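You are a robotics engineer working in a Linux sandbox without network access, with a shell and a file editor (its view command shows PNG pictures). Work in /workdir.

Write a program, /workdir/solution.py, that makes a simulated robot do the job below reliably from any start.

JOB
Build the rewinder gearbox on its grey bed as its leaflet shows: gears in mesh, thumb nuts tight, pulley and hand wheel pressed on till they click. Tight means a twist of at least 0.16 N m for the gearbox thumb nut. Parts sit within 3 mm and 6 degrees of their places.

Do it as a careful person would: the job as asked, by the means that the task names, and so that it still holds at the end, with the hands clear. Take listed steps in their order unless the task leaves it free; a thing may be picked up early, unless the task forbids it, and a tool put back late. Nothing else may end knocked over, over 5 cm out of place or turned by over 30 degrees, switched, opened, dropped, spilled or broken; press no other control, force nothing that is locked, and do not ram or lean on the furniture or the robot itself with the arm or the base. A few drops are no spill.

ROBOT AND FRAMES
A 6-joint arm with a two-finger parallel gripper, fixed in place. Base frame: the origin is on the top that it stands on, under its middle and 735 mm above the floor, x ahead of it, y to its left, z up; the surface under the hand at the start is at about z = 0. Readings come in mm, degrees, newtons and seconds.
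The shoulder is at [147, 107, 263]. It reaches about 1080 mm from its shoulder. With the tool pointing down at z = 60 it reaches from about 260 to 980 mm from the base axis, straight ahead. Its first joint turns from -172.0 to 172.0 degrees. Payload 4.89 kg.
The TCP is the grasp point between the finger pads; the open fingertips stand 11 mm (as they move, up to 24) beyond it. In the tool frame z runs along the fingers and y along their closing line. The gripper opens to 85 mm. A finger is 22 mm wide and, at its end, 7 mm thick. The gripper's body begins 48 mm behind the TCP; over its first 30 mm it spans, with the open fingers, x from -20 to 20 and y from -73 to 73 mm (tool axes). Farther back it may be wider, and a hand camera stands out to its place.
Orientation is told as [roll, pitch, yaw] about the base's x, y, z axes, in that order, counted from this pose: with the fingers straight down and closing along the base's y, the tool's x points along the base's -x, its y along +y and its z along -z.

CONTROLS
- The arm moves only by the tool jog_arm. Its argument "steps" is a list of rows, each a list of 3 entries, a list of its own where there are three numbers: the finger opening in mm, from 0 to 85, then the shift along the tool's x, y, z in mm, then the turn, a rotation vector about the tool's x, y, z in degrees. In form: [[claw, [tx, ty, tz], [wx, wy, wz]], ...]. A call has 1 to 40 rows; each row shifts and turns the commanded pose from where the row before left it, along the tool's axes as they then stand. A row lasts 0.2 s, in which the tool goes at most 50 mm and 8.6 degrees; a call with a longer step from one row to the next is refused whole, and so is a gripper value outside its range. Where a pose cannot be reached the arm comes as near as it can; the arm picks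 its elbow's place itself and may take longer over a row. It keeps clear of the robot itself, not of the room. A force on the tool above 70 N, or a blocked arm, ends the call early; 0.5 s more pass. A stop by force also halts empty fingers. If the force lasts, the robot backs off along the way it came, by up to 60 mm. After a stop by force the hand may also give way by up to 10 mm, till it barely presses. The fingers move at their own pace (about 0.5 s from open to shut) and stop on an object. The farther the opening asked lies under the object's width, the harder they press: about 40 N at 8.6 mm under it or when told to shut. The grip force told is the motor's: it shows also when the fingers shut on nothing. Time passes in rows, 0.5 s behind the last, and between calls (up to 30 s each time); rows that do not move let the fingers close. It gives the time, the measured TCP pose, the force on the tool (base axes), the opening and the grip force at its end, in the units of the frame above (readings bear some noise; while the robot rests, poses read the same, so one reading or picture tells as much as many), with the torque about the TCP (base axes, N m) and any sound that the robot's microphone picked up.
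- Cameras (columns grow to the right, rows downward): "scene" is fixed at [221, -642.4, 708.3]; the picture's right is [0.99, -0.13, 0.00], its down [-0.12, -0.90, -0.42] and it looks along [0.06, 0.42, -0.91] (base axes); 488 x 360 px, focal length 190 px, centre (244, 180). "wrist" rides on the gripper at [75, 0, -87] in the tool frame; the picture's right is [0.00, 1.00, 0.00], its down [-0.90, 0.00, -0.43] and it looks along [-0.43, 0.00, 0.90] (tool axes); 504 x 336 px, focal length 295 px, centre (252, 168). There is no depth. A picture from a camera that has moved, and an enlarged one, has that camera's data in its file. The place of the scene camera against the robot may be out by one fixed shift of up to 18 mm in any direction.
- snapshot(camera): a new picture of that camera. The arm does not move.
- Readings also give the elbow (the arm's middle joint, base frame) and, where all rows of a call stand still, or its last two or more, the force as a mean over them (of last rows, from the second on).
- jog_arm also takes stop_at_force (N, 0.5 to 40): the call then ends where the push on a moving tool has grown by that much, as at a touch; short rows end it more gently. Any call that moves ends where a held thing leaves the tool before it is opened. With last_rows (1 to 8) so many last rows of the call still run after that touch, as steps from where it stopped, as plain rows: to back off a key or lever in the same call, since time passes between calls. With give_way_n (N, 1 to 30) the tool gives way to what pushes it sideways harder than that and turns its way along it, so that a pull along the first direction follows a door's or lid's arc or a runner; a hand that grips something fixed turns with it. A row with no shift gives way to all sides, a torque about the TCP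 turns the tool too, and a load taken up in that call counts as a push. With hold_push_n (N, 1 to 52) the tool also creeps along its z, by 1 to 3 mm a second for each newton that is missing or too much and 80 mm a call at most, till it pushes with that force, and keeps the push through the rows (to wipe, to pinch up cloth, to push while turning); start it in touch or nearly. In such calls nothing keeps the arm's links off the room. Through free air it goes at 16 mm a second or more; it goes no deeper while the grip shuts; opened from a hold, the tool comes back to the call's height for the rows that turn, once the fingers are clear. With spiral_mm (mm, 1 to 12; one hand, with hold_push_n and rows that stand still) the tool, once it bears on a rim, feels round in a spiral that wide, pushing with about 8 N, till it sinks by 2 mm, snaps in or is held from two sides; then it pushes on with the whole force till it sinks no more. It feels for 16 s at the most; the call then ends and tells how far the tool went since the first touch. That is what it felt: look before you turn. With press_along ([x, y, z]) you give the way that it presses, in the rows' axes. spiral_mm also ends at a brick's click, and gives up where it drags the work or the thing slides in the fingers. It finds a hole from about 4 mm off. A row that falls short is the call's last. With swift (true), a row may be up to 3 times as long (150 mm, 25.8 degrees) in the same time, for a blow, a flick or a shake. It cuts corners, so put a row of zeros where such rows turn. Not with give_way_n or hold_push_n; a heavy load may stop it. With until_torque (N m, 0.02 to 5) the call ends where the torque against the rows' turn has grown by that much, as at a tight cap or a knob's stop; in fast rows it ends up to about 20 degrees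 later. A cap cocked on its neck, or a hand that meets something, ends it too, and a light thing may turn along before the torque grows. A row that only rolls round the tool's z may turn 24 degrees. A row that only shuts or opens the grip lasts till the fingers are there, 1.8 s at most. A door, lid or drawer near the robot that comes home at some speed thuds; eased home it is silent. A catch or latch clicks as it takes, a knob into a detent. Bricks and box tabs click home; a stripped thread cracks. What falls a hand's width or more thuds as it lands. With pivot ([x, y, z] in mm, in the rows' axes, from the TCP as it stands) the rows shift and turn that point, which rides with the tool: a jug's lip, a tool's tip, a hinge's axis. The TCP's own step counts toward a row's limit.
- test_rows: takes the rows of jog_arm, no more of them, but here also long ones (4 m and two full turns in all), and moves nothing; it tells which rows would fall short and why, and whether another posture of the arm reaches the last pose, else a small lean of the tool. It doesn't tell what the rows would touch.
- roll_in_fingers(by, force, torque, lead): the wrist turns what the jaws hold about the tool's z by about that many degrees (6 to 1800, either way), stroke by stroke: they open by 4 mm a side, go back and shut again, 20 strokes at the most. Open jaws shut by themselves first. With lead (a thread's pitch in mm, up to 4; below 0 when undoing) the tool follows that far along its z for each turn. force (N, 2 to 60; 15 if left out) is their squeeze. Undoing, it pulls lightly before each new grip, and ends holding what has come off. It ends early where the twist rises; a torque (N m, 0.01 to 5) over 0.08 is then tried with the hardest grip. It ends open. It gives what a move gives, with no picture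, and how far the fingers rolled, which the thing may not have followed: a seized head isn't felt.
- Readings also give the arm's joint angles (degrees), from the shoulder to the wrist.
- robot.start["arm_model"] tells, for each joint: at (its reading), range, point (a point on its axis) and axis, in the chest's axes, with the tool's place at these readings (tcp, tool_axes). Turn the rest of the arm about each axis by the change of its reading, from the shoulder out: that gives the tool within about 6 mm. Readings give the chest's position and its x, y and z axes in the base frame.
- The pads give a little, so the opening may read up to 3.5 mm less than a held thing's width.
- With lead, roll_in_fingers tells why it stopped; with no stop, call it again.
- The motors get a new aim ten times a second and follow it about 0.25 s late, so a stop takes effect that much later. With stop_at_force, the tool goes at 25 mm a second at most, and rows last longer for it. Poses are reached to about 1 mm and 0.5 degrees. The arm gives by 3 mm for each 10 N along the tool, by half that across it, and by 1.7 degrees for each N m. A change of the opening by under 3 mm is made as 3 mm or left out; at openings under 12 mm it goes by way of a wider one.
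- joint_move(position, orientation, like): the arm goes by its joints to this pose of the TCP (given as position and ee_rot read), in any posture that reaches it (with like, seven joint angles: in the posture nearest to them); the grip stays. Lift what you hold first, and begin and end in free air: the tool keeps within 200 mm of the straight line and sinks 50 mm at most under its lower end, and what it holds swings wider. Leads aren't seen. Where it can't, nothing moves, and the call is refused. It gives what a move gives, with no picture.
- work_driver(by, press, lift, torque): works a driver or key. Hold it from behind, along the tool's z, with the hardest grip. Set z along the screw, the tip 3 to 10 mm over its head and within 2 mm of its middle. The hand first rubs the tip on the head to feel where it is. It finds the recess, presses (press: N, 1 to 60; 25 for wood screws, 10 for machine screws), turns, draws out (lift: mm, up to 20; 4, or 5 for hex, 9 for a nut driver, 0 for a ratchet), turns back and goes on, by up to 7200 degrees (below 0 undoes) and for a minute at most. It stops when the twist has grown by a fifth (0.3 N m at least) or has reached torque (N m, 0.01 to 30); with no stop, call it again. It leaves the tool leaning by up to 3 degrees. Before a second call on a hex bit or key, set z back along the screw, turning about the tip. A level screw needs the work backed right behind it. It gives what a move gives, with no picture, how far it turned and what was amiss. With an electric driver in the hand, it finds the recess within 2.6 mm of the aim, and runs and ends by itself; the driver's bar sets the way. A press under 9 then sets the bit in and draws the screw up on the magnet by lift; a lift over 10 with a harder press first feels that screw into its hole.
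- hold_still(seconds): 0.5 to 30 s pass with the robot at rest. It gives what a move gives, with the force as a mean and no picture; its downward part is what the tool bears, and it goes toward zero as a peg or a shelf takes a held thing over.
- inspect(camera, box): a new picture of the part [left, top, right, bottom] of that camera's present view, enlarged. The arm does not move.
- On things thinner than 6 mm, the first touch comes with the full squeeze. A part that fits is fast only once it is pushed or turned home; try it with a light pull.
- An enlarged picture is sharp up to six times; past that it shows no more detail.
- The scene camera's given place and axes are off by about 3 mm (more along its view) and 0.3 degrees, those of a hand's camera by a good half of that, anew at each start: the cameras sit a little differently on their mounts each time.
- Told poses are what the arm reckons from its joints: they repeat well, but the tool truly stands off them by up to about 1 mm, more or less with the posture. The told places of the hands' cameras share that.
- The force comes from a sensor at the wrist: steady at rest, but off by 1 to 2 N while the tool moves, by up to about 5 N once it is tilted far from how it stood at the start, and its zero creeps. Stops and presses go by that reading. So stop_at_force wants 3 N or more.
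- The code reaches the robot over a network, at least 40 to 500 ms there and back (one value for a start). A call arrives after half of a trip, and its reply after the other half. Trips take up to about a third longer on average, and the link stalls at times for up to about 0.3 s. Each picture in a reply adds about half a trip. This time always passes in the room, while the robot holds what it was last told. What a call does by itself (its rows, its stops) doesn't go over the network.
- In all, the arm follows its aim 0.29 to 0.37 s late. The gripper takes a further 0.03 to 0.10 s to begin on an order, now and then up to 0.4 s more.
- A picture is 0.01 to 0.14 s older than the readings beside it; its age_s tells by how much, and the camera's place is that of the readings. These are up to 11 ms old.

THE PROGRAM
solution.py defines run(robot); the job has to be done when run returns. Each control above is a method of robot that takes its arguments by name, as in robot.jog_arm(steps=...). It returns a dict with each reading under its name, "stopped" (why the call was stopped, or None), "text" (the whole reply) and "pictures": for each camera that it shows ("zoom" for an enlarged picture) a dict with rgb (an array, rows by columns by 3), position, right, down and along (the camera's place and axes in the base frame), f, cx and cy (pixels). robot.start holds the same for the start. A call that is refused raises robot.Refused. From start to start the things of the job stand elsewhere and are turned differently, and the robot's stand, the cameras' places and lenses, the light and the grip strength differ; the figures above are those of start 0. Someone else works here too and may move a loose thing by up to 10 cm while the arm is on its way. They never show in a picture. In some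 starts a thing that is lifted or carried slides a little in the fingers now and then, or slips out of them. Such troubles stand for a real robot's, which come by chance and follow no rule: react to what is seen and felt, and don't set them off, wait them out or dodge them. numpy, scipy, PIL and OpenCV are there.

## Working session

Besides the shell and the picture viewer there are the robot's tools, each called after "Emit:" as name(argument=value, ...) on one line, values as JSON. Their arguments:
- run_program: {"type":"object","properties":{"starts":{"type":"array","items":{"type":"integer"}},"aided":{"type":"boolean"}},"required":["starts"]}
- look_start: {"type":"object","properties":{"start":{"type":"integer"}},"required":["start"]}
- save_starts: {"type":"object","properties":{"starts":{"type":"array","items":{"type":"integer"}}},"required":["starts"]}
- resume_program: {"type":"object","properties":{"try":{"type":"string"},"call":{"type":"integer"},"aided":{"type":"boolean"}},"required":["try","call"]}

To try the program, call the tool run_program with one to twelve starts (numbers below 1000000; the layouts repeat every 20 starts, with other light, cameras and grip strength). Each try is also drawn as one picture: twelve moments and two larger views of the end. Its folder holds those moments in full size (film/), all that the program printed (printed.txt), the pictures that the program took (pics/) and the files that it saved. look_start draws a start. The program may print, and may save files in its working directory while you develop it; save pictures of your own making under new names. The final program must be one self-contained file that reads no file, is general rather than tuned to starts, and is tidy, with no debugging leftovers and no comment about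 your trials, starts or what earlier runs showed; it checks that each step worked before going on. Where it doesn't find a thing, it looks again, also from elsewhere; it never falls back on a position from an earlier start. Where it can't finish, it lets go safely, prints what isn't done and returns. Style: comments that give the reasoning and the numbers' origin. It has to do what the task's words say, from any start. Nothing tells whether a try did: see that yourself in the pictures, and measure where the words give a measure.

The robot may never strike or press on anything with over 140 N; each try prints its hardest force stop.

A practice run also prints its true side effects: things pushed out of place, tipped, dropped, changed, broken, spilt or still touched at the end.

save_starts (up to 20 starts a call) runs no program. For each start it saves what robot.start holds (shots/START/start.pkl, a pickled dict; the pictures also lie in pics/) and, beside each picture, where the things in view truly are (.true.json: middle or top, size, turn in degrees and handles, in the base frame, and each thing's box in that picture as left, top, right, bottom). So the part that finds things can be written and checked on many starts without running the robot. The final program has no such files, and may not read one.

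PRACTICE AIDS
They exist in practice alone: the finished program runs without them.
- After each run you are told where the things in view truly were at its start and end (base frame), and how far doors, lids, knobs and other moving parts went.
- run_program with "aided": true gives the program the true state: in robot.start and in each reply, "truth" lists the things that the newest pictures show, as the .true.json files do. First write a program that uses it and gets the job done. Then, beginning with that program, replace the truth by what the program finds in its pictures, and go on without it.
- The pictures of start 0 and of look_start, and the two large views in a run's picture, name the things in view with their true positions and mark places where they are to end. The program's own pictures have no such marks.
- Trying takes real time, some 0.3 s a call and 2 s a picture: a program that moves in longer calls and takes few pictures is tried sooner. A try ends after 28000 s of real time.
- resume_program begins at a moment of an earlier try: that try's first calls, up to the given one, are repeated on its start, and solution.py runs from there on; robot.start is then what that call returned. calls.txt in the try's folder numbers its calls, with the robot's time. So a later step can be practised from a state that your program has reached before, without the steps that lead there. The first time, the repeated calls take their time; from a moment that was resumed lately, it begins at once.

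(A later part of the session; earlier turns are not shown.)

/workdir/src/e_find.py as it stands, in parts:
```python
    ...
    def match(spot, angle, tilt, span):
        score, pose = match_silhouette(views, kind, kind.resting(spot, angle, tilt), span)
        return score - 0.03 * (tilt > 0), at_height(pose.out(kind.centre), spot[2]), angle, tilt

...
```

```bash
cd /workdir; cat src/g_move.py src/i_job.py
```

```text
# ---------------------------------------------------------------- getting about and looking round

def looking_at(point, R, z):
    """The tool's pose at that height from which the point shows in the middle of the picture's part over the fingers."""
    sight, camera = R @ about_y(-17) @ UP, R @ MOUNT.p
    return Pose(point + sight * (z + camera[2] - point[2]) / sight[2] - camera, R)


class Scout:
    """Moves the hand safely over the bench, and keeps the record of what stands on it."""

    def __init__(self, robot):
        self.robot = robot
        self.arm = Arm(robot)
        self.eye = Eye(self.arm)
        self.bench = None
        self.part, self.held = None, None       # the part in the fingers, and its pose in the tool's axes
        self.width = 0.0                        # how wide it is between the pads
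        self.bias = None                        # how the picture at the grasp differed from that pose
        self.misses = []                        # (colour, place) where a close look showed no such part
        self.fallen = set()                     # kinds of which one may lie any way up
        self.looked_at = None                   # the middle of the last look round

    @property
    def load(self):
        return None if self.part is None else self.held.out(self.part.kind.corners)

    def carrying_height(self):
        """Hand and load pass 12 mm over the studs and all parts."""
        return 12 + max([STUD_TOP] + [part.points[:, 2].max() for part in self.bench.parts if part is not self.part])

    def above(self, tool):
        points = np.concatenate([hand_corners(tool, self.arm.claw), arm_spine(tool) - LINK_RADIUS * UP])
        if self.part is not None:
            points = np.concatenate([points, tool.out(self.load)])
        return tool.raised(max(0.0, self.carrying_height() - points[:, 2].min()))

    def routes(self, start, end):
        """Ways from start to end, the plain ones first: each end may first draw back from the leaflet,
        or toward the bed, before the hand turns."""
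        bed = self.bench.bed
        detours = [[NONE, -80 * bed.R[:, 1], 0.4 * at_height(bed.out([0, -60, 0]) - pose.p, 0), -170 * bed.R[:, 1]]
                   for pose in (start, end)]
        for top in (0, 220, 320):
            for i, j in sorted(itertools.product(range(4), repeat=2), key=sum):
                a, b = start.shifted(detours[0][i]), end.shifted(detours[1][j])
                a, b = (pose.raised(max(0.0, top - pose.p[2])) for pose in (a, b))
                for arc in (False, True):
                    yield between(start, a) + between(a, b, arc) + between(b, end)

    def travel(self, goal):
        """Straight up, over everything or round it, and straight down to the goal."""
        arm = self.arm
        start, end = self.above(arm.aim), self.above(goal)
        points = self.bench.points(self.part)
        points = points[points[:, 2] > 25]

        def room(pose):
            return self.bench.room(pose, arm.claw, points, self.load)

        wanted = min(11.0, room(start), room(end)) - 1
        for route in itertools.islice((r for r in self.routes(start, end) if all(room(p) > wanted for p in r)), 8):
            poses = between(arm.aim, start) + [start] + route + [end] + between(end, goal)
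            if arm.allows(poses):
                return arm.move(poses)
        raise NoWay("there is no clear way for the arm")

    def can_stand(self, poses):
        """Whether the robot's own check passes these poses, whatever it says of the way there."""
        way = between(self.arm.aim, poses[0], True)[::4] + poses
        short = self.robot.test_rows(steps=self.arm.rows(way)).get("would fall short", "")
        return all(int(row) <= len(way) - len(poses) for row in re.findall(r"\d+", short.split("(")[0]))

    # ---- the bed

    def spot_bed_from_above(self):
        """Looks outward from high up and near the robot's column, where the hand meets nothing."""
        arm = self.arm
        arm.go(Pose(at_height(arm.aim.p, max(400.0, arm.aim.p[2])), arm.aim.R))
        first = heading(arm.pose.p - SHOULDER)
        for offset in (0, -25, 25, -50, 50, -80, 80):
            azimuth = first + offset
            for radius, lean in ((340, -8), (400, 0)):
                poses = between(arm.aim, Pose(at_height(SHOULDER + radius * along(azimuth), 400), tool_axes(azimuth, lean)), True)
                if abs(azimuth) < 100 and arm.allows(poses):
                    arm.move(poses)
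                    view = self.eye.wide()
                    self.eye.wood = wood_chroma(view)
                    bed = None if self.eye.wood is None else spot_bed(view, self.eye.wood)
                    if bed is not None:
                        yield bed
                        arm.go(Pose(at_height(arm.aim.p, 400), arm.aim.R))
                    break

    def measure_bed(self, bed):
        """Pictures of the four holes with the hand turned all round and once leaning give the bed's
        place and the camera's true mount. None if they don't agree."""
        arm, eye, views = self.arm, self.eye, []
        swing = Posture(Pose(bed.p, DOWN)).swing
        for roll, z, lean in ((0, 210, 0), (-70, 130, 0), (-140, 130, 0), (-70, 150, 22),
                              (0, 130, 0), (70, 130, 0), (140, 130, 0), (70, 190, 0)):
            pose = looking_at(at_height(bed.p, BED_TOP), tool_axes(swing - roll, lean), z)
            if not views:
                arm.move(between(arm.aim, Pose(at_height(pose.p, 400), pose.R), True))
            if not arm.allows(between(arm.aim, pose)):
                continue
            arm.go(pose)
            if not views:       # a bed that was cut off in the overview may be out by a hole or two
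                wide = eye.wide()
                contrast, bed = max((hole_contrast(wide, bed @ Pose([u, 0, 0]), 14, 5) for u in range(-72, 73, 18)), key=lambda k: k[0])
                if contrast < 0.2:
                    return None
            views.append(eye.close(bed.out([[u, 0, BED_TOP] for u in HOLES]), 32))
        for _ in range(2):
            bed, error = calibrate(eye, views, bed)
        if error > 0.5:
            eye.mount = MOUNT
            return None
        return bed if np.median([label_side(view, bed) for view in views]) > 0 else bed @ Pose(NONE, about_z(180))

    # ---- the loose parts

    def stations(self, cells):
        """Poses for overviews, 45 mm higher than the leaflet, and which of the cells each one shows
        within 39 degrees of the vertical."""
        bench, options = self.bench, []
        for radius, lean in ((300, 22), (420, 22), (540, 22), (650, 22), (720, 12), (800, 0), (860, -8)):
            for azimuth in np.arange(-100, 101, 3000 / radius):
                pose = Pose(at_height(SHOULDER + radius * along(azimuth), 310), tool_axes(azimuth, lean))
                behind = bench.bed.into([pose.p, *arm_spine(pose)[:19]])[:, 1].max()
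                if Posture(pose).reachable(10) and behind < (bench.wall or 340) - 100:
                    view = self.eye.blind(pose)
                    options.append((pose, view.shows(cells, 15) & (unit(view.camera.p - cells)[:, 2] > 0.78)))
        return options

    def overviews(self, cells):
        """Pictures in which each of these cells shows twice, as far as the arm can manage it."""
        self.arm.claw = 85.0
        options, wanted, views = self.stations(cells), np.full(len(cells), 2), []
        while options:
            gains = np.array([(wanted[shown] ** 2).sum() for _, shown in options])
            if gains.max() < 6:
                break
            pose, shown = options.pop(int(np.argmax(gains / [600 + apart(k[0].p, self.arm.pose.p) for k in options])))
            try:
                if self.bench.wall is None:
                    poses = between(self.arm.aim, pose, True)
                    if not self.arm.allows(poses):
                        continue
                    self.arm.move(poses)
                else:
                    self.travel(pose)
            except NoWay:
                continue
            views.append(self.eye.wide())
            wanted[shown] = np.maximum(wanted[shown] - 1, 0)
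            options = [k for k in options if apart(k[0].p, pose.p) > 90]
        return views

    def hide_known(self, view):
        """Leaves the fingers, the leaflet and the gearbox out of all searches in this picture."""
        built = [part.pose.out(solid.corners) for part in self.bench.parts if part.fitted for solid in part.kind.solids]
        view.open = open_pixels(view, self.bench.hulls + built)
        return view

    def take_stock(self, views, inside, wanted):
        """Replaces the record of the loose parts in a region by what these pictures show.
        The kind that is wanted is also looked for lying down."""
        bench = self.bench
        views = [self.hide_known(view) for view in views]
        bench.parts = [part for part in bench.parts if part.fitted or not inside(part.place)]
        found = [Part(kind, pose.raised(bench.bed.p[2]), score) for kind in LOOSE_KINDS
                 for score, pose in sightings(views, kind, inside, (0, *kind.rests) if kind is wanted else (0,))]
        if wanted is SHAFT:     # it has no colour of its own, so all else comes first
            found += [Part(SHAFT, pose.raised(bench.bed.p[2]), min(score, 0.43)) for score, pose in sightings(views, SHAFT, inside, SHAFT.rests)]
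        for part in sorted((k for k in found if k.score > 0.42 and inside(k.place)), key=lambda k: -k.score):
            if not any(part.overlaps(other) for other in bench.parts if not other.fitted):
                bench.parts.append(part)
                if part.kind is RACK and sum(k.fitted and k.kind is SHAFT for k in bench.parts) < len(HOLES):
                    bench.parts = [k for k in bench.parts if k.fitted or k.kind is not SHAFT or not k.overlaps(part)]
                    bench.parts += [Part(SHAFT, part.pose @ Pose([x, 0, RACK_FLOOR]), part.score) for x in RACK_HOLES]

    def survey(self, wanted=None):
        """Looks over all of the bench that the arm can reach."""
        bench, bed = self.bench, self.bench.bed
        cells = level_grid(bed @ Pose([0, -50, 0]), 560, 320, 40).reshape(-1, 3)
        reach, q = np.hypot(*(cells - SHOULDER)[:, :2].T), bed.into(cells)
        views = self.overviews(cells[(reach > 170) & (reach < 1020) & ((np.abs(q[:, 0]) > 200) | (q[:, 1] < 150))])
        if bench.wall is None:
            score, leaflet = find_leaflet([self.hide_known(view) for view in views], bed)
            if score < 0.3:
                raise Trouble("the leaflet was not found")
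            bench.add_leaflet(leaflet)
        self.take_stock(views, lambda p: apart(p, SHOULDER) < 1060 and (np.abs(bed.into(p)[:2]) < [620, 440]).all(), wanted)
        bench.map_clutter(views)

    def look_round(self, place, wanted, radius=170.0):
        cells = level_grid(Pose(at_height(place, 0)), radius, radius, 30).reshape(-1, 3)
        cells = cells[np.hypot(*(cells - place)[:, :2].T) < radius]
        self.take_stock(self.overviews(cells), lambda p: apart(p, place) < radius, wanted)
        self.looked_at = place

    def study(self, part):
        """Finds how a fallen part lies, from close by and from sides as different as can be had.
        Tells whether it is there."""
        bench, kind, place = self.bench, part.kind, part.place
        self.arm.claw = 85.0
        points, views = bench.points_near(place), []
        poses = [self.above(looking_at(place, tool_axes(yaw, lean), 140)) for yaw in range(0, 360, 20) for lean in (-30, -10, 10, 25)]
        poses = [k for k in poses if Posture(k).reachable(8) and bench.room(k, 85, points) > 15 and self.eye.blind(k).shows(place, 40)]
        sights = [UP]
        while poses and len(views) < 3:
            pose = min(poses, key=lambda k: max(unit((k @ MOUNT).p - place) @ sight for sight in sights))
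            poses.remove(pose)
            try:
                self.travel(pose)
            except NoWay:
                continue
            views.append(self.hide_known(self.eye.close(place, kind.radius + kind.height / 2 + 30)))
            sights.append(unit(views[-1].camera.p - place))
        spot, angle = at_height(place, bench.bed.p[2]), heading(part.pose.R[:, 0])
        rests = [best_rest(views, kind, spot, angle, (tilt,)) for tilt in (0, *kind.rests)]
        score, pose = max(rests, key=lambda k: k[0])
        free_score, free_pose = free_fit(views, kind, pose)
        log('  STUDY', kind.name, len(views), [round(k[0], 2) for k in rests], pose.out(kind.centre), 'free', round(free_score, 2), free_pose.out(kind.centre), round(tilt_of(free_pose)), truth_near(self, kind, place))
        part.pose, part.studied = free_pose if free_score > score + 0.1 else pose, True
        return free_score > 0.55

    def find_everything(self):
        for rough in self.spot_bed_from_above():
            bed = self.measure_bed(rough)
            if bed is not None:
                self.bench = Bench(bed)
                self.arm.go(Pose(at_height(self.arm.aim.p, 310), self.arm.aim.R))
                return self.survey()
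        raise Trouble("the bed was not found")


# ---------------------------------------------------------------- the job

SHAFT_FOOT, SHAFT_TOP = 6.0, 78.0
COVER_FOOT = BED_TOP + PILLAR.height
NUT_FOOT = COVER_FOOT + COVER.height
HUB_TOP, WHEEL_FOOT = 92.0, 81.0
NUT_TWIST = 0.24


class Step:
    """A part and where it goes: along the bed, the height of what it has to get over, and of its seat."""

    def __init__(self, kind, u, entry, seat):
        self.kind, self.u, self.entry, self.seat = kind, u, entry, seat


# The leaflet's order. Each gear stands on its spacer.
STEPS = ([Step(SHAFT, u, BED_TOP, SHAFT_FOOT) for u in HOLES]
         + [Step(spacer, u, SHAFT_TOP, BED_TOP) for u, spacer in zip(HOLES, SPACERS)]
         + [Step(gear, u, SHAFT_TOP, BED_TOP + spacer.height) for u, gear, spacer in zip(HOLES, GEARS, SPACERS)]
         + [Step(PILLAR, u, STUD_TOP, BED_TOP) for u in STUDS]
         + [Step(COVER, 0.0, HUB_TOP, COVER_FOOT)]
         + [Step(NUT, u, STUD_TOP, NUT_FOOT) for u in STUDS]
         + [Step(PULLEY, HOLES[0], HUB_TOP, WHEEL_FOOT), Step(HAND_WHEEL, HOLES[3], HUB_TOP, WHEEL_FOOT)])


class Job(Hand):

    def foot_height(self):
        return self.bench.bed.into((self.arm.pose @ self.held).p)[2]

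    def over(self, step, z, yaw, offset=NONE):
        return self.carry_pose(self.bench.bed.out(np.array([step.u, 0, z]) + offset), yaw)

    def plan_yaw(self, step):
        """The hand's yaw with most room at the part's seat, also for twisting it a little."""
        bench, gap = self.bench, self.width + SPARE
        points, options = bench.points_near(bench.bed.p, self.part), []
        for yaw in heading(bench.bed.R[:, 0]) + np.arange(0, 360, step.kind.period or 15):
            poses = [self.over(step, step.seat + dz, yaw + twist) for dz, twist in ((0, -6), (0, 6), (30, 0), (70, 0))]
            room = min(bench.room(pose, gap, points) for pose in poses)
            options.append((min(room, 10) - abs(Posture(poses[-1]).roll) / 200, yaw, room))
        log('PUT', step.kind.name, step.u, max(options))
        return max(options)[1]

    def lower(self, step, yaw, depth):
        """Threads the held part on till its foot is down at that depth. Tells whether it got there."""
        arm = self.arm
        twist = 0.0
        for attempt in range(7):
            arm.feel(self.over(step, depth - 4, yaw + twist), min(7 + 3 * attempt, 16))
            foot = self.foot_height()
            log('  foot', self.bench.bed.into((arm.pose @ self.held).p) - [step.u, 0, depth], 'F', self.bench.bed.R.T @ arm.force)
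            if foot < depth + 2.0:
                return True
            if foot > step.entry - 2.5:
                if attempt > 1:
                    return False
                arm.jog(arm.still(3), hold_push_n=8, spiral_mm=4, press_along=(arm.pose.R.T @ -UP).tolist())
            elif step.kind in GEARS:
                # It stands on its neighbour's teeth, which are 15 degrees apart.
                twist = (5, -5, 9, -9, 2.5, -2.5, 7)[attempt]
                arm.go(self.over(step, foot + 2.5, yaw + twist))
        return False

    def tighten(self):
        arm = self.arm
        for _ in range(6):
            reply = arm.take(self.robot.roll_in_fingers(by=1800, force=15, torque=NUT_TWIST, lead=1.0))
            arm.claw = arm.gap
            log('  ROLL', reply['stopped'], self.foot_height())
            if reply["stopped"]:
                break
        self.let_go()

    def press(self, step, part):
        arm, bench = self.arm, self.bench
        arm.go(self.above(arm.aim))
        arm.set_claw(0.0)
        top = bench.bed.out([step.u, 0, step.seat + 14 + tip_reach(0)])
        arm.go(Pose(at_height(top, arm.aim.p[2]), arm.aim.R))
        for force in (12, 24, 34, 40):
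            if "snap" in " ".join(arm.heard):
                break
            arm.feel(Pose(top - 16 * UP, arm.aim.R), force)
            log('  PRESS', force, arm.pose.p[2] - top[2], arm.heard)

    def seen_in_place(self, step):
        arm, kind = self.arm, step.kind
        pose = self.bench.bed @ Pose([step.u, 0, step.seat])
        arm.go(self.above(arm.aim))
        self.robot.tag = kind.name + ' check'
        view = self.eye.close(pose.out(kind.points), 8)
        found, score = slide(view, kind.outline, pose, 3)
        log('  seen', self.bench.bed.R.T @ (found.p - pose.p), round(score, 2), truth_of(self, kind, pose))
        return score > 0.3

    def fit(self, step):
        arm, kind = self.arm, step.kind
        self.pick(kind)
        yaw = self.plan_yaw(step)
        self.travel(self.over(step, step.entry + 6, yaw))
        self.robot.tag = kind.name + ' over'
        arm.heard.clear()
        for _ in range(3):
            self.check_hold()
            arm.go(self.over(step, step.entry + 4, yaw))
            if self.lower(step, yaw, step.seat + (7 if kind is NUT else 1.5 if kind in (PULLEY, HAND_WHEEL) else 0)):
                break
            arm.go(Pose(at_height(arm.aim.p, self.over(step, step.entry + 6, yaw).p[2]), arm.aim.R))
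        else:
            raise Trouble(f"the {kind.name} does not go on")
        part = self.part
        if kind is NUT:
            self.tighten()
        else:
            self.let_go()
        part.pose, part.fitted = self.bench.bed @ Pose([step.u, 0, step.seat]), True
        if kind in (PULLEY, HAND_WHEEL):
            self.press(step, part)
        self.seen_in_place(step)

    def build(self):
        self.find_everything()
        log('BED', self.bench.bed.p, heading(self.bench.bed.R[:, 0]), [(k.kind.name[:5], round(k.score, 2)) for k in self.bench.parts])
        for step in STEPS:
            for _ in range(4):
                try:
                    self.fit(step)
                    break
                except Slipped:
                    part, self.part = self.part, None
                    log('SLIP', step.kind.name, self.arm.pose.p, 'from', part.pose.p)
                    self.robot.tag = 'slip'
                    self.find_fallen(part, self.arm.pose.p, 250)
                    log('  AFTER', truth_of(self, step.kind, None))
            else:
                raise Trouble("slips")
```

```bash
cd /workdir; cat src/h_grip.py
```

```text
# ---------------------------------------------------------------- choosing a grasp

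SPARE = 12.0        # the fingers open this much wider than a part to get round it
SQUEEZE = 10.0      # and ask for this much less to hold it, which gives their full 40 N


def slant(held):
    """The hand's lean at which a part that it holds this way is upright."""
    return math.degrees(math.atan2(held.R[0, 2], -held.R[2, 2]))


def landing(kind, held, width):
    """The hand's lean and the part's tilt for putting it down without the hand meeting the bench first:
    upright, or else so little tilted that it falls on its foot, or else at rest with the least tilt."""
    tilts = np.array([*np.arange(0, max(1, kind.topple - 9), 2), *kind.rests])
    leans = slant(held) - np.sign(slant(held)) * tilts
    ups = np.stack([np.sin(np.radians(leans)), 0 * leans, -np.cos(np.radians(leans))])
    tips = np.array([[x, 0, tip_reach(width)] for x in (-11, 11)])
    wrist = np.array([[x * (LINK_RADIUS + 10), 0, z] for x in (-1, 1) for z in (-132, -262)])
    body = np.concatenate([hand_corners(Pose(NONE), width + SPARE, 2), wrist])
    lowest = np.minimum((tips @ ups).min(0) - 0.5, (body @ ups).min(0) - 5)
    clear = np.flatnonzero((lowest > (held.out(kind.corners) @ ups).min(0)) & (np.abs(leans) < 80))
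    return (leans[clear[0]], tilts[clear[0]]) if len(clear) else (0.0, 360.0)


class Grasp:
    """A tool pose for gripping a part (given with its pose, as some have no top) where it is that wide."""

    def __init__(self, tool, pose, width):
        self.tool, self.pose, self.width = tool, pose, width
        self.merit = self.room = 0.0
        self.final = False          # whether the part can be fitted as it is then held
        self.way = None             # poses from the grasp up to carrying height

    def follow(self, pose):
        """Moves all of it along with the part."""
        change = pose @ self.pose.inverse()
        self.tool, self.pose, self.way = change @ self.tool, pose, [change @ k for k in self.way]


class GraspSearch:
    """Finds a grasp of one part among what stands round it."""

    def __init__(self, bench, part, height, can_stand):
        self.bench, self.part, self.height, self.can_stand = bench, part, height, can_stand
        self.lift = height - part.points[:, 2].min()
        self.points = bench.points_near(part.place, part)
        self.clutter = bench.clutter[np.hypot(*(bench.clutter - part.place)[:, :2].T) < 300]
        self.swept = np.concatenate([part.points - dz * UP for dz in (0, 7, 15, 30, 50)])
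        self.refused = []           # wrist places at which the robot would meet itself
        self.dice = np.random.default_rng(0)

    def rate(self, grasp):
        """Room at the grasp counts most, then room over it, and then keeping away from the arm's limits."""
        tool, gap, posture = grasp.tool, grasp.width + SPARE, Posture(grasp.tool)
        rooms = [self.bench.room(tool.raised(dz), gap, self.points) for dz in (0, 30, self.lift)]
        grasp.room = rooms[0]
        grasp.merit = (min(rooms[0], 8) + 0.5 * np.clip(min(rooms), -20, 10)
                       + 0.2 * np.clip(clearance(tool, gap, self.clutter), -20, 10) - abs(posture.roll) / 100
                       - 0.1 * max(0.0, INNER_REACH + 50 - posture.radius, posture.stretch - (UPPER_ARM + FOREARM - 30)))
        return grasp

    def upright_grasps(self):
        kind, pose = self.part.kind, self.part.pose
        width = kind.grips[0].width
        for yaw in heading(pose.R[:, 0]) + np.arange(0, 360, kind.period or 10):
            grasp = Grasp(Pose(pose.p + UP * (kind.tips + tip_reach(width)), tool_axes(yaw)), pose, width)
            grasp.final = True
            yield self.rate(grasp)

    def leaning_grasp(self, pose, grip, x):
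        """The grasp at a yaw and lean that has the grip's middle so far aside on the pads and back from their tips."""
        yaw, lean, aside, back = x
        kind, R, tip = self.part.kind, tool_axes(yaw, lean), tip_reach(grip.width)
        line = pose.out(np.linspace(UP * grip.low, UP * grip.high, 15))
        tool = Pose(line[7] - R @ [aside, 0, tip - back], R)
        tool = tool.raised(max(0.0, self.bench.bed.p[2] + 0.7 - tool.out([[-11, 0, tip], [11, 0, tip]])[:, 2].min()))
        grasp = self.rate(Grasp(tool, pose, grip.width))
        grasp.final = kind is SHAFT
        q = tool.into(line)
        depth = np.minimum(11 - np.abs(q[:, 0]), 18 - np.abs(tip - 18 - q[:, 2]))        # within the 22 x 36 mm pads
        hold = ramp(depth, 0, 2).mean() * (grip.high - grip.low) / grip.least
        free = min(clearance(tool, grip.width + SPARE, self.swept), clearance(tool, grip.width + 7, self.part.points))
        put_lean, tilt = landing(kind, tool.inverse() @ pose, grip.width)
        if hold < 1 or free < 1.5 or tilt > 180 or (kind is SHAFT and tilt > 0 and self.part.upright):
            grasp.room = -math.inf
        grasp.final &= tilt == 0
        grasp.merit += (20 * min(hold, 1) + 2 * min(hold, 2) + min(depth.max(), 4) + 3 * min(free, 1.6) + min(free, 2.5)
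                        - 0.06 * abs(lean) - 0.06 * abs(put_lean) - 0.08 * tilt - 2 * (tilt > 0) - 8 * (tilt >= 90)
                        - 20 * (grasp.room == -math.inf) - 20 * self.near_refused(tool))
        return grasp

    def leaning_grasps(self):
        """The best of random grasps, each improved by small steps. The fingers close level and across the part's axis."""
        part, kind, trials = self.part, self.part.kind, []
        poses = [part.pose]
        if kind.either_way and not part.upright:
            poses.append(part.pose @ Pose(UP * kind.height, about_y(180)))
        any_yaw = abs(part.pose.R[2, 2]) > 0.995 and not kind.period
        ahead = heading(part.pose.R[:, 0 if kind.period else 2])
        for _ in range(1500):
            pose, grip = poses[self.dice.integers(len(poses))], kind.grips[self.dice.integers(len(kind.grips))]
            yaw = self.dice.uniform(0, 360) if any_yaw else ahead + 180 * self.dice.integers(2)
            x = np.array([yaw, self.dice.uniform(-55, 70), self.dice.normal(0, 6), self.dice.uniform(-6, 18)])
            trials.append((self.leaning_grasp(pose, grip, x).merit, pose, grip, x))
        for _, pose, grip, x in sorted(trials, key=lambda k: -k[0])[:12]:
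            _, x = climb(lambda y: self.leaning_grasp(pose, grip, y).merit, x, [10 * any_yaw, 8, 4, 4], 120)
            yield self.leaning_grasp(pose, grip, x)

    def near_refused(self, tool):
        wrist = Posture(tool).wrist
        return any(np.linalg.norm(wrist - other) < 15 for other in self.refused)

    def way_out(self, grasp, least):
        """Poses from the grasp up to carrying height that all have more than the least room: straight
        up, or else felt out step by step on the record. None if there are none."""
        bench, gap = self.bench, grasp.width + SPARE
        load = (grasp.tool.inverse() @ grasp.pose).out(self.part.kind.corners)
        way = [grasp.tool.raised(dz) for dz in np.linspace(0, self.lift, 8)]
        if all(bench.room(pose, gap, self.points) > least for pose in way):
            return way

        def merit(pose):
            room, lowest = bench.room(pose, gap, self.points, load), pose.out(load)[:, 2].min()
            if room < least or lowest < 2 or clearance(pose, gap, self.part.points) < 1.5:
                return -math.inf
            return min(room, 14) + 0.3 * min(lowest, self.height + 5) - 0.05 * apart(pose.p, bench.bed.p)

        way = [grasp.tool]
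        for count in range(30):
            size = min(1.0, 0.4 + 0.2 * count)
            way.append(max((Pose(way[-1].p + 12 * size * unit(self.dice.normal([0, 0, 0.5])),
                                 turn(self.dice.normal(0, 2 * size, 3)) @ way[-1].R) for _ in range(40)), key=merit))
            if merit(way[-1]) == -math.inf:
                return None
            if way[-1].out(load)[:, 2].min() > self.height and bench.room(way[-1], gap, self.points, load) > 10:
                return way
        return None

    def best(self):
        """Upright if that can be done. The record errs by some 4 mm on the safe side, hence the last resort."""
        rounds = [(self.upright_grasps, 0.5)] if self.part.upright else []
        for options, least in rounds + [(self.leaning_grasps, least) for least in (2, 0.5, -1, -5)]:
            for grasp in sorted((k for k in options() if k.room > least), key=lambda k: -k.merit)[:12]:
                if not self.near_refused(grasp.tool):
                    grasp.way = self.way_out(grasp, least)
                    if grasp.way is None:
                        continue
                    if self.can_stand(grasp.way[::-3] + [grasp.tool]):
                        return grasp
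                    self.refused.append(Posture(grasp.tool).wrist)
        raise NoWay(f"the fingers can't get round the {self.part.kind.name}")


# ---------------------------------------------------------------- picking up and setting down

class Hand(Scout):
    """Picks parts up and lets them go."""

    def viewpoint(self, part, way):
        """A pose over the way's end from which the camera looks down on the part steeply."""
        points = self.bench.points_near(part.place, part)
        for z, shift in ((200, 40), (200, 0), (160, 20)):
            pose = Pose(at_height(way[-1].p, max(z, way[-1].p[2])) - shift * at_height(way[-1].R[:, 0], 0), way[-1].R)
            if (all(self.bench.room(pose.toward(way[-1], share), 85, points) > 8 for share in (0, 0.5, 1))
                    and self.eye.blind(pose).shows(part.points, 8).mean() > 0.9):
                return pose
        return way[-1]

    def strange_near(self, view, place):
        """Whether something with a part's colour lies within 60 mm of the place that is not on record."""
        known = hull_mask(view, [k.pose.out(solid.corners) for k in self.bench.parts for solid in k.kind.solids])
        known = cv2.dilate(known, np.ones((2 * math.ceil(9 * view.scale(place)) + 1,) * 2, np.uint8))
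        painted = np.max([paint(view, colour) for colour in PAINTS], 0) * self.hide_known(view).open > 0.7
        strange = cv2.erode((painted & (known == 0)).astype(np.uint8), np.ones((3, 3), np.uint8))
        return (strange * hull_mask(view, [circle(60, 0, 20) + at_height(place, 0)])).sum() > 50 * view.scale(place) ** 2

    def measure(self, part, grasp):
        """Fits a standing part in a picture from the viewpoint and in one from just outside of the grasp,
        which also tells the spacers apart. Tells whether it was there in both."""
        arm, kind = self.arm, part.kind
        kinds = SPACERS if kind in SPACERS else [kind]
        shape = kinds[-1].points[kinds[-1].points[:, 2] > kind.height - 45]
        freedom = ON_BENCH + (YAW_FREE if kind.period else [])
        far, fits = self.eye.close(part.pose.out(shape), 10), {}
        for k in kinds:
            turns = (-3, -1.5, 0, 1.5, 3) if kind.period else (0,)
            pose, score = max((slide(far, k.outline, part.pose @ Pose(NONE, about_z(a)), 9) for a in turns), key=lambda f: f[1])
            log('  far', k.name, pose.p, round(score, 2))
            if score > 0.3:
                fits[k] = refine([far], k.outline, pose, freedom)[0]
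        if not fits:
            return False
        grasp.follow(fits.get(kind, next(iter(fits.values()))))
        outside = [k for k in grasp.way if clearance(k, 0.0, grasp.pose.out(shape)) > 12] or grasp.way[-1:]
        arm.claw = grasp.width + SPARE
        arm.move(between(arm.aim, outside[-1]) + outside[::-1])
        near, best = self.eye.close(grasp.pose.out(shape), 8), 0.3
        for k, first in fits.items():
            second, score = slide(near, k.outline, first, 3.5)
            if score > best:
                second = refine([near], k.outline, second, freedom)[0]
                best, part.kind, part.pose, part.score = score, k, meeting(far, first, near, second, k.height), 1.0
            log('  near', k.name, second.p - first.p, part.pose.p, round(score, 2))
        if best > 0.3:
            grasp.follow(part.pose)
        return best > 0.3

    def grip(self, part, grasp):
        """Goes in round the part along the way, shuts the fingers and takes it out. Tells whether they got it."""
        arm, way, width = self.arm, grasp.way, grasp.width
        here = int(np.argmin([np.linalg.norm(k.p - arm.aim.p) for k in way]))
        arm.go(way[here])
        if hand_corners(grasp.tool, width)[:, 2].min() < part.points[:, 2].min() + 1.2:
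            # The bench is felt, as the pictures give its height only to a millimetre.
            arm.feel(grasp.tool.raised(-4), 5, way[:here][::-1])
            arm.go(arm.aim.raised(tip_reach(width) - tip_reach(width + SPARE) + 0.3))
        else:
            arm.feel(grasp.tool, 7, way[1:here][::-1])
        if np.linalg.norm(arm.pose.p - grasp.tool.p) < 4:
            arm.set_claw(max(0.0, width - SQUEEZE))
            if abs(arm.gap - width) < 3.0:
                held = arm.pose.inverse() @ grasp.pose
                self.part, self.held, self.width = part, Pose(held.p * [1, 0, 1], held.R), width      # the pads centre it
                if grasp.final:
                    seen = self.see_hold()
                    self.bias = self.held.inverse() @ seen if np.linalg.norm(seen.p - self.held.p) < 2.5 else Pose(NONE)
            else:
                arm.set_claw(width + SPARE)
        arm.move([k for k in way if k.p[2] > arm.aim.p[2] + 2] or way[-1:])
        return self.part is not None

    def see_hold(self):
        """The held part's pose in the tool's axes, as a picture gives it."""
        arm, kind = self.arm, self.part.kind
        pose, (x, y, z) = arm.pose @ self.held, arm.pose.R.T
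        view = self.eye.close(pose.out(kind.points[np.abs(kind.points[:, 0]) < 60]), 7)
        found, score = slide(view, kind.outline, pose, 6, np.array([x, y]))
        found, share = refine([view], kind.outline, found, [(3 * x, NONE), (0.5 * y, NONE), (3 * z, NONE), (NONE, 2 * y)], (5, 4, 3, 2, 2))
        log('  seehold', round(score, 2), round(share, 2))
        return arm.pose.inverse() @ found if score > 0.3 else self.held

    def check_hold(self):
        """Parts may slide in the fingers. The fit's own error is known from the picture at the grasp."""
        if self.arm.gap < self.width - 4.5:
            raise Slipped("it is no longer in the fingers")
        seen = self.see_hold()
        if seen is not self.held:
            seen = seen @ self.bias.inverse()
            log('  hold', seen.p - self.held.p, turn_of(seen.R @ self.held.R.T)[1].round(1), 'bias', self.bias.p)
            self.held = seen

    def carry_pose(self, foot, yaw):
        """The tool's pose that has the held part upright with its foot there, and the camera at that yaw."""
        R = tool_axes(yaw, slant(self.held))
        return Pose(foot - R @ self.held.p, R)

    def let_go(self):
        part, self.part = self.part, None
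        part.pose = self.arm.pose @ self.held
        self.arm.set_claw(self.width + SPARE)
        return part

    def free_spots(self, wanted):
        """Bare spots of the bench that the hand reaches upright: near ones first, with the room wanted round them."""
        bench = self.bench
        spots = bench.cells[::2, ::2][bench.bare[::2, ::2]]
        taken = np.concatenate([bench.points(self.part), bench.cells[~bench.bare]])
        free = cKDTree(taken[:, :2]).query(spots[:, :2])[0] - self.part.kind.radius
        cost = np.hypot(*(spots - self.part.place)[:, :2].T) + 10 * np.maximum(wanted - free, 0)
        reach = np.hypot(*(spots - SHOULDER)[:, :2].T)
        return spots[[i for i in np.argsort(cost) if free[i] > 32 and 360 < reach[i] < 870]]

    def set_down(self):
        """Puts the held part on a free spot, as nearly upright as it can, to take it anew from there."""
        bench, arm, kind = self.bench, self.arm, self.part.kind
        lean, tilt = landing(kind, self.held, self.width)
        log('  LAND', kind.name, 'slant', round(slant(self.held)), 'lean', round(lean), 'tilt', tilt)
        for spot in self.free_spots(35 if tilt == 0 else 55 if tilt < 90 else 90):
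            points = np.concatenate([bench.points_near(spot, self.part), bench.clutter])
            upright = Pose(at_height(spot, 30), tool_axes(heading(spot - SHOULDER)))
            # Leaning across the arm's direction leaves the wrist most room, now and for the next grasp.
            for yaw in heading(spot - SHOULDER) + np.array([90, -90, 60, -60, 120, -120, 0]):
                R = tool_axes(yaw, lean)
                goal = Pose(spot - at_height(R @ self.held.out(kind.centre), (self.load @ R[2]).min()), R)
                poses = [self.above(goal), goal.raised(50), goal]
                if (bench.room(goal.raised(-20 if lean == 0 else 0), self.width + SPARE, points) > 1
                        and min(bench.room(pose, self.width + SPARE, points) for pose in (upright, *poses[:2], goal.raised(8))) > 8
                        and self.can_stand(poses)):
                    try:
                        self.travel(goal.raised(12))
                    except NoWay:
                        continue
                    arm.feel(goal.raised(-6), 5)
                    part = self.let_go()
                    if tilt == 0:
                        part.pose = Pose(at_height(part.pose.p, bench.bed.p[2]), about_z(heading(part.pose.R[:, 0])))
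                    else:
                        self.find_fallen(part, spot, 110)
                    return
        raise NoWay(f"there is no free spot to put the {kind.name} on")

    def find_fallen(self, part, place, radius):
        self.bench.parts.remove(part)
        self.fallen.add(part.kind)
        self.misses.clear()
        self.look_round(place, part.kind, radius)

    def candidates(self, kind):
        """The parts on record that may be of this kind, the likeliest first."""
        def doubts(part):
            return sum(colour == part.kind.colour and apart(place, part.place) < 12 for colour, place in self.misses)

        parts = [k for k in self.bench.parts if not k.fitted and doubts(k) < 2
                 and (k.kind is kind or kind in SPACERS and k.kind in SPACERS and k.score < 1)]
        return sorted(parts, key=lambda k: 0.3 * doubts(k) + 0.015 * abs(k.kind.height - kind.height) - k.score)

    def take(self, part, kind):
        """One attempt at a part on record. Tells whether the hand then holds that kind, ready to be fitted."""
        place, recorded = part.place, part.kind
        if not part.studied and (not part.upright or recorded in self.fallen and recorded is not SHAFT):
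            self.robot.tag = kind.name + ' study'
            if not self.study(part):
                raise Missing()
        grasp = GraspSearch(self.bench, part, self.carrying_height(), self.can_stand).best()
        look = self.viewpoint(part, grasp.way) if part.upright else grasp.way[-1]
        log('PICK', kind.name, place, 'tilt', round(tilt_of(part.pose)), 'lean', round(math.degrees(math.asin(grasp.tool.R[2, 0]))), 'yaw', round(heading(-grasp.tool.R[:, 0])), 'n', len(grasp.way), 'room', round(grasp.room, 1), 'w', grasp.width)
        self.robot.tag = kind.name + ' look'
        self.arm.claw = grasp.width + SPARE if look is grasp.way[-1] else 85.0
        self.travel(look)
        if part.upright:
            if self.looked_at is None or apart(self.looked_at, place) > 100:
                if self.strange_near(self.eye.wide(), place):
                    log('STRANGE')
                    self.look_round(place, kind)
                    return False
            if not self.measure(part, grasp):
                raise Missing()
            if part.kind is not recorded or part.kind is not kind:
                return False
        if not self.grip(part, grasp):
            log('NO GRIP')
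            self.fallen.add(kind)
            raise Missing()
        if kind is SHAFT:
            self.misses.append((kind.colour, place))
        if not grasp.final:
            self.set_down()
        return grasp.final

    def pick(self, kind):
        """Finds a loose part of that kind and takes it; where it isn't as recorded, looks again."""
        surveys, self.looked_at = 0, None
        for _ in range(25):
            if not self.candidates(kind):
                if surveys == 3:
                    break
                surveys += 1
                self.misses.clear()
                self.survey(kind)
                continue
            part = self.candidates(kind)[0]
            miss = (kind.colour, part.place)
            try:
                if self.take(part, kind):
                    return
            except Missing:
                log('MISSING')
                self.misses.append(miss)
                self.look_round(miss[1], kind)
            except NoWay:
                log('NOWAY')
                if self.part is not None:
                    raise
                self.misses += [miss, miss]
        raise Trouble(f"no {kind.name} could be found and picked up")
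```

```bash
cd /workdir; cat dev/rec.py dev/z_run.py dev/z_drop.py dev/build.py dev/lg.py dev/pm.py dev/dl.py dev/plan.py; ls runs | tail -30
```

```text
# ---- dev recorder
import pickle, sys, time, traceback
np.set_printoptions(precision=2, suppress=True, linewidth=170)
LOGF = open('dev.txt', 'w')
def log(*a):
    print(*a, file=LOGF, flush=True)
class Rec:
    def __init__(s, robot):
        s.r = robot; s.start = robot.start; s.Refused = robot.Refused; s.n = 0; s.last = robot.start; s.pics = []; s.tag = ''; s.truth = {}
        s.seen = [robot.start.get('truth')]
        if 'wrist' not in (s.start.get('pictures') or {}): s.start = dict(s.start, pictures=robot.snapshot(camera='wrist')['pictures'])
    def __getattr__(s, name):
        f = getattr(s.r, name)
        def call(**k):
            r = f(**k); s.n += 1
            if 'position' in r:
                s.last = r
                o = {a: b for a, b in k.items() if a != 'steps'}
                log(f"  #{s.n} {name} {len(k.get('steps', []))}r {o or ''} t={r['clock']:.0f} p={r['position']} rot={r['ee_rot']} F={r['contact_force']} T={r['wrist_torque']} gap={r['finger_gap']}/{r['finger_force']}", (r['stopped'] or '')[:90],
                    *[f'{a}={r[a]}' for a in r if a not in ('stopped', 'text', 'clock', 'position', 'ee_rot', 'contact_force', 'wrist_torque', 'finger_gap', 'finger_force', 'joint angles', 'elbow', 'chest position', 'chest axes', 'pictures', 'truth', "joints allow a turn about the tool's z of")])
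            for cam, p in (r.get('pictures') or {}).items():
                q = dict(p); q['rgb'] = cv2.imencode('.png', np.asarray(p['rgb'], np.uint8))[1]
                s.pics.append(dict(n=s.n, tag=s.tag, pic=q, pos=s.last['position'], gap=s.last['finger_gap'], truth=r.get('truth'), cam=cam))
                if r.get('truth'): s.seen.append(r['truth'])
                log(f'  #{s.n} {name} {s.tag}')
            return r
        return call
    def save(s, **extra):
        pickle.dump(dict(pics=s.pics, truth0=s.start.get('truth'), **extra), open('log.pkl', 'wb'))
NAMES = {'steel shaft': SHAFT, 'short gear spacer': SPACERS[0], 'medium gear spacer': SPACERS[1], 'long gear spacer': SPACERS[2], 'extra long gear spacer': SPACERS[3],
         'purple gear wheel': PURPLE, 'green gear wheel': GREEN, 'yellow gear wheel': YELLOW, 'orange gear wheel': ORANGE, 'cover pillar': PILLAR, 'gearbox cover': COVER,
         'gearbox thumb nut': NUT, 'belt pulley': PULLEY, 'hand wheel': HAND_WHEEL}
def truth_of(job, kind, pose):
    bed = job.bench.bed
    if pose is None:
        return sorted({(tuple(t['centre']), t['tilt']) for T in job.robot.seen[-4:] for t in T or [] if NAMES.get(t['name']) is kind})
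    return [((bed.R.T @ (t['centre'] - pose.p)).round().tolist(), t['tilt']) for t in job.robot.seen[-1] or [] if NAMES.get(t['name']) is kind and apart(t['centre'], pose.p) < 15]
def truth_near(job, kind, place):
    return sorted({(tuple(t['centre']), t['tilt']) for T in job.robot.seen[-3:] for t in T or [] if NAMES.get(t['name']) is kind and apart(t['centre'], place) < 60})
def run(robot):
    robot = Rec(robot); job = Job(robot)
    try:
        job.build(); print('done')
    except Exception as e:
        print(repr(e)); log(traceback.format_exc())
    robot.save(mount=(job.eye.mount.p, job.eye.mount.R), wood=job.eye.wood, **(dict(bed=(job.bench.bed.p, job.bench.bed.R)) if job.bench else {}))
def mirror(kind):
    h = kind.height; sol = []
    for s in kind.solids:
        c = s.corners; sol.append(Disc(np.hypot(*c[0, :2]), h - c[:, 2].max(), h - c[:, 2].min()))
    k = Kind('m' + kind.name, kind.colour, sol, kind.outline, [Grip(g.width, h - g.high, h - g.low, g.least) for g in kind.grips[-1:]], 2, (90, 180))
    if kind is HAND_WHEEL: k.points = np.concatenate([k.points, Disc(26, h - 38, h - 11).points])
    k.either_way = False; k.topple = 95
    return k
def tumble(job, kind, lean):
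    job.pick(kind); spot = job.free_spots(90)[0]
    for yaw in heading(spot - SHOULDER) + np.array([90, -90, 180, 0]):
        try:
            job.travel(Pose(at_height(spot, 70), tool_axes(yaw, lean))); break
        except NoWay: pass
    part = job.let_go(); job.robot.tag = 'fallen'; job.find_fallen(part, spot, 200)
def flip(job, kind):
    job.pick(kind); job.set_down(); part = job.candidates(kind)[0]
    part = min(job.candidates(kind), key=lambda k: apart(k.place, job.arm.pose.p))
    part.kind, part.pose = mirror(kind), part.pose @ Pose(UP * kind.height, about_y(180))
    g = GraspSearch(job.bench, part, job.carrying_height(), job.can_stand).best()
    job.arm.claw = g.width + SPARE; job.travel(g.way[-1]); log('FLIP', kind.name, job.grip(part, g))
    ff = job.find_fallen
    def found(p, place, radius):
        p.kind = kind; job.robot.tag = 'fallen'; ff(p, place, radius)
    job.find_fallen = found
    try: job.set_down()
    finally: del job.find_fallen
def recover(job, kind):
    near = job.looked_at
    keep = [k for k in job.bench.parts if k.kind is kind and apart(k.place, near) > 100 or k.kind is SHAFT and k.upright]
    cand = job.candidates
    job.candidates = lambda k: [p for p in cand(k) if all(apart(p.place, q.place) > 8 for q in keep)]
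    log('FOUND', kind.name, [(k.kind.name, k.place.round(), round(tilt_of(k.pose)), round(k.score, 2)) for k in job.candidates(kind)], truth_of(job, kind, None))
    try:
        if kind is SHAFT:
            job.fit(STEPS[sum(k.fitted for k in job.bench.parts)])
        else:
            job.pick(kind); job.robot.tag = 'recovered'; job.eye.wide(); log('RECOVERED', kind.name, truth_near(job, kind, job.arm.pose.p)); job.set_down()
    finally: del job.candidates
GROUPS = [[(SHAFT, 75), (SHAFT, 75), (SPACERS[3], 75), (SPACERS[1], 75)], [(PILLAR, 75), (PURPLE, 75), (ORANGE, 0), (SPACERS[0], 0)], [(GREEN, 0), (NUT, 0), (YELLOW, 0)], [(PULLEY, 0), (HAND_WHEEL, 0)]]
def run(robot):
    robot = Rec(robot); job = Job(robot)
    try:
        job.find_everything()
        for kind, lean in GROUPS[WHICH[round(robot.start['position'][0])]]:
            try:
                tumble(job, kind, lean) if lean else flip(job, kind)
                recover(job, kind)
            except Trouble as e:
                log('FAILED', kind.name, repr(e)); print(kind.name, repr(e))
                if job.part: job.let_go()
    except Exception as e:
        print(repr(e)); log(traceback.format_exc())
    robot.save(mount=(job.eye.mount.p, job.eye.mount.R), wood=job.eye.wood, **(dict(bed=(job.bench.bed.p, job.bench.bed.R)) if job.bench else {}))
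WHICH = {523: 0, 418: 1, 367: 2, 238: 3}
import glob,sys
src=''.join(open(f).read() for f in sorted(glob.glob('/workdir/src/[a-y]_*.py')))
for a in sys.argv[1:]:
    src+='\n\n'+open(f'/workdir/dev/{a}.py').read()
open('/workdir/solution.py','w').write(src)
compile(src,'solution.py','exec'); print(len(src.splitlines()),'lines')
import sys,glob,re
pat=sys.argv[2] if len(sys.argv)>2 else '.'
for f in sorted(glob.glob(f'/workdir/runs/{sys.argv[1]}*/dev.txt'),key=lambda f:int(re.search(r'start(\d+)',f)[1])):
    print('==',f.split('/')[-2])
    for l in open(f):
        if not l.startswith('  #') and re.search(pat,l): print(re.sub(r' +',' ',l.rstrip().replace('np.float64',''))[:200])
import sys; sys.path.insert(0,'/workdir/dev')
from dl import *
import re
d=loadrec(sys.argv[1]); pat=sys.argv[2]; cols=int(sys.argv[3]); sc=float(sys.argv[4]); lo,hi=(map(int,sys.argv[5].split('-')) if len(sys.argv)>5 else (0,99999))
ims=[]
for v in d['views']:
    if re.search(pat,v.tag) and lo<=v.n<=hi:
        im=bgr(v,1.25); cv2.putText(im,f'{v.n} {v.tag}',(3,22),0,0.4/sc if sc<0.8 else 0.5,(0,255,255),2 if sc<0.6 else 1); ims.append(im)
print(len(ims)); mont(ims[:60],cols,sc)
import glob,pickle,sys,numpy as np,cv2
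from mont import mont
np.set_printoptions(precision=2,suppress=True,linewidth=170)
src=''.join(open(f).read() for f in sorted(glob.glob('/workdir/src/[a-y]_*.py')))
exec(compile(src,'src','exec'),globals())
class FEye(Eye):
    def __init__(s): s.mount=MOUNT; s.lens=dict(f=294.8,cx=252.,cy=168.); s.wood=None
def mkview(eye,l):
    p=l['pic']; R=Rotation.from_matrix(np.stack([p['right'],p['down'],p['along']],1)).as_matrix()@MOUNT.R.T
    return View(eye,p,Pose(l['pos'],R),l['gap'])
def load(r): return pickle.load(open(f'/workdir/runs/{r}/log.pkl','rb'))
def bgr(v,g=1.0): return np.clip(v.rgb[...,::-1]*g,0,255).astype(np.uint8).copy()
def loadrec(r):
    d=pickle.load(open(glob.glob(f'/workdir/runs/{r}')[0]+'/log.pkl','rb'))
    eye=FEye()
    if 'mount' in d: eye.mount=Pose(*d['mount'])
    eye.wood=d.get('wood'); d['eye']=eye
    if 'bed' in d: d['bed']=Pose(*d['bed'])
    vs=[]
    for l in d['pics']:
        if l['cam']=='scene': continue
        l['pic']['rgb']=cv2.imdecode(l['pic']['rgb'],1); v=mkview(eye,l); v.tag=l['tag']; v.n=l['n']; v.truth=l['truth']; vs.append(v)
    eye.lens={k:d['pics'][0]['pic'][k] for k in ('f','cx','cy')}
    d['views']=vs
    return d
def draw(im,v,outline,pose,col=(0,255,255)):
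    _,px,_=outline.edges(pose,v)
    for x,y in px:
        if 0<=x<504 and 0<=y<336: im[int(y),int(x)]=col
    return im
def surv(s): return loadrec(f'01[23]_start{s}')
def alltruth(d):
    T=[]
    for tr in [d['truth0']]+[l['truth'] for l in d['pics']]:
        for t in tr or []:
            if not any(k['name']==t['name'] and apart(k['centre'],t['centre'])<4 for k in T): T.append(t)
    return T
JOB=('gear','shaft','pillar','cover','nut','pulley','hand wheel')
def isjob(t): return any(k in t['name'] for k in JOB) and 'leaflet' not in t['name']

NAMES = {'steel shaft': SHAFT, 'short gear spacer': SPACERS[0], 'medium gear spacer': SPACERS[1], 'long gear spacer': SPACERS[2], 'extra long gear spacer': SPACERS[3],
         'purple gear wheel': PURPLE, 'green gear wheel': GREEN, 'yellow gear wheel': YELLOW, 'orange gear wheel': ORANGE, 'cover pillar': PILLAR, 'gearbox cover': COVER,
         'gearbox thumb nut': NUT, 'belt pulley': PULLEY, 'hand wheel': HAND_WHEEL,'shaft rack':RACK}
import json
def fulltruth(s,d):
    T=alltruth(d)
    for f in glob.glob(f'/workdir/shots/{s}/**/*.true.json',recursive=True):
        j=json.load(open(f)); j=j if isinstance(j,list) else j.get('things',j)
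        for t in j:
            if not any(k['name']==t['name'] and apart(k['centre'],t['centre'])<4 for k in T): T.append(t)
    return T
import sys,time; sys.path.insert(0,'/workdir/dev')
from dl import *
def log(*a): pass
def mkjob(s):
    d=surv(s); bed=Pose(at_height(d['bed'].p,0),d['bed'].R); V=[v for v in d['views'] if v.tag=='survey']
    if s==19: bed=bed@Pose([36,0,0])
    j=Job.__new__(Job); j.eye=d['eye']; j.bench=Bench(bed); j.part=None; j.misses=[]
    class A: claw=85.; aim=pose=V[-1].tool
    j.arm=A(); j.can_stand=lambda p: True
    j.bench.add_leaflet(find_leaflet([j.hide_known(v) for v in V],bed)[1])
    j.take_stock(V,lambda p: apart(p, SHOULDER) < 1060 and (np.abs(bed.into(p)[:2]) < [620, 440]).all(),None); j.bench.map_clutter(V)
    return j
def lean_of(t): return round(math.degrees(math.atan2(t.R[2,0],-t.R[2,2])))
def descr(j,part,g):
    held=g.tool.inverse()@g.pose; l,t=landing(part.kind,held,g.width)
    return f'l{lean_of(g.tool)} c{g.room:.0f} w{g.width}'+(f' n{len(g.way)}' if len(g.way)!=8 else '')+f' ->l{l:.0f} t{t:.0f}'
if __name__=='__main__':
  for s in map(int,sys.argv[1:]):
    j=mkjob(s); B=j.bench; out=f'{s}: n={len(B.parts)}'; t0=time.time()
    for st in STEPS:
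        c=j.candidates(st.kind)
        if not c: out+=f' NONE {st.kind.name}'; continue
        part=c[0]
        try:
            g=GraspSearch(B,part,j.carrying_height(),j.can_stand).best()
            if not g.final or g.room<2 or len(g.way)!=8: out+=f' | {st.kind.name[:7]} r{apart(g.tool.p,SHOULDER):.0f} '+descr(j,part,g)
        except NoWay: out+=f' | FAIL {st.kind.name} {B.bed.into(part.pose.p)[:2].round()} r{apart(part.pose.p,SHOULDER):.0f}'
        part.fitted=True; part.pose=B.bed@Pose([st.u,0,st.seat])
    print(out,f't{time.time()-t0:.0f}',flush=True)
013_start14
013_start15
013_start16
013_start17
013_start18
013_start19
014_start5
015_start5
016_start5
017_start5
018_start5
019_start0
020_start15
021_start15
022_start0
022_start1
022_start2
022_start3
023_start10
023_start2
023_start4
023_start5
023_start6
023_start7
023_start8
023_start9
024_start10
024_start2
024_start3
024_start8
```

```bash
cd /workdir; python dev/lg.py 023 'ROLL|PRESS' | cut -c1-150 | head -40; python - <<'E'
import glob,re,collections
S=collections.defaultdict(list)
for f in glob.glob('runs/02[23]*/dev.txt'):
    k=None
    for l in open(f):
        if l.startswith('PUT'): k=' '.join(l.split()[1:3])
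        m=re.match(r'  seen \[(.*?)\] ([\d.]+)',l)
        if m: S[re.sub(r' -?\d.*','',k)].append((float(m[2]),max(abs(float(x)) for x in m[1].split())))
for k,v in S.items(): print(k,len(v),'score min/med',min(a for a,b in v),sorted(a for a,b in v)[len(v)//2],'off max',max(b for a,b in v))
E
grep -h roll_in runs/023_start2/dev.txt | cut -c1-420 | head -4
```

```text
== 023_start2
 ROLL None 81.49298018277541
 ROLL None 78.8937105020757
 ROLL the twist at the wrist rose to the torque asked for 78.49014677387741
 ROLL None 81.91165845759737
 ROLL None 78.91202097392629
 ROLL the twist at the wrist rose to the torque asked for 78.20791970940354
 PRESS 12 -0.5234583811634366 ['snap']
 PRESS 12 -0.2234583811634394 ['snap']
== 023_start4
== 023_start5
 ROLL None 80.41874466704422
 ROLL None 79.11128123955034
 ROLL the twist at the wrist rose to the torque asked for 79.11368545799185
 ROLL None 82.93606056002997
 ROLL None 81.23587536611993
 ROLL the twist at the wrist rose to the torque asked for 80.83500258149292
 PRESS 12 0.9303209407901676 []
 PRESS 24 -0.3696790592098296 ['snap']
 PRESS 12 -1.469679059209838 []
 PRESS 24 -1.469679059209838 []
 PRESS 34 -1.5696790592098324 []
 PRESS 40 -1.969679059209838 []
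== 023_start6
 ROLL None 80.47211462197654
 ROLL None 77.2727301448236
 ROLL the twist at the wrist rose to the torque asked for 76.56876619294266
 ROLL None 81.6998833776325
 ROLL None 78.80100473577733
 ROLL the twist at the wrist rose to the torque asked for 78.1065805819429
 PRESS 12 -1.3279372728722763 ['snap']
 PRESS 12 -0.1279372728722734 []
 PRESS 24 -0.027937272872279095 []
 PRESS 34 -1.8279372728722763 ['snap']
== 023_start7
 ROLL None 82.6108093087018
 ROLL None 78.51404180408964
 ROLL the twist at the wrist rose to the torque asked for 77.72103307838636
 ROLL None 83.3083979711932
 ROLL None 79.99629977067255
shaft 44 score min/med 0.42 0.62 off max 0.62
short spacer 10 score min/med 0.49 0.59 off max 0.59
medium spacer 10 score min/med 0.51 0.58 off max 0.47
long spacer 9 score min/med 0.52 0.6 off max 0.42
extra long 8 score min/med 0.53 0.61 off max 0.66
purple gear 9 score min/med 0.53 0.58 off max 0.77
green gear 9 score min/med 0.32 0.39 off max 1.17
yellow gear 9 score min/med 0.38 0.53 off max 4.59
orange gear 8 score min/med 0.46 0.6 off max 1.31
pillar 16 score min/med 0.45 0.57 off max 0.82
cover 8 score min/med 0.51 0.58 off max 1.14
thumb nut 16 score min/med 0.71 0.82 off max 0.47
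pulley 8 score min/med 0.42 0.58 off max 0.47
hand wheel 8 score min/med 0.37 0.58 off max 0.71
  #427 roll_in_fingers 0r {'by': 1800, 'force': 15, 'torque': 0.24, 'lead': 1.0} t=634 p=[451.8, -303.7, 107.2] rot=[-0.2, -0.2, 155.2] F=[0.2, -1.3, -0.1] T=[0.19, 0.03, -0.01] gap=38.1/0.0  mean force=[0.19, -1.09, -0.05] fingers rolled=1060.0 strokes=7
  #428 roll_in_fingers 0r {'by': 1800, 'force': 15, 'torque': 0.24, 'lead': 1.0} t=696 p=[451.9, -303.6, 104.6] rot=[-0.2, -0.3, 154.8] F=[-0.6, 0.1, -0.6] T=[0.01, -0.08, 0.0] gap=38.1/0.0  mean force=[-0.63, -0.07, -0.47] fingers rolled=900.0 strokes=6
  #429 roll_in_fingers 0r {'by': 1800, 'force': 15, 'torque': 0.24, 'lead': 1.0} t=728 p=[452.3, -303.8, 104.2] rot=[0.2, 0.8, -31.0] F=[0.9, -0.2, -0.4] T=[0.04, 0.13, -0.01] gap=38.1/0.0 the twist at the wrist rose to the torque asked for mean force=[0.84, -0.17, -0.5] fingers rolled=181.0 strokes=4
  #467 roll_in_fingers 0r {'by': 1800, 'force': 15, 'torque': 0.24, 'lead': 1.0} t=838 p=[593.6, -445.2, 107.2] rot=[-0.4, 0.6, 155.0] F=[0.1, 0.2, 0.4] T=[-0.02, 0.02, -0.01] gap=37.2/0.1  mean force=[-0.17, 0.32, 0.07] fingers rolled=1060.0 strokes=7
```

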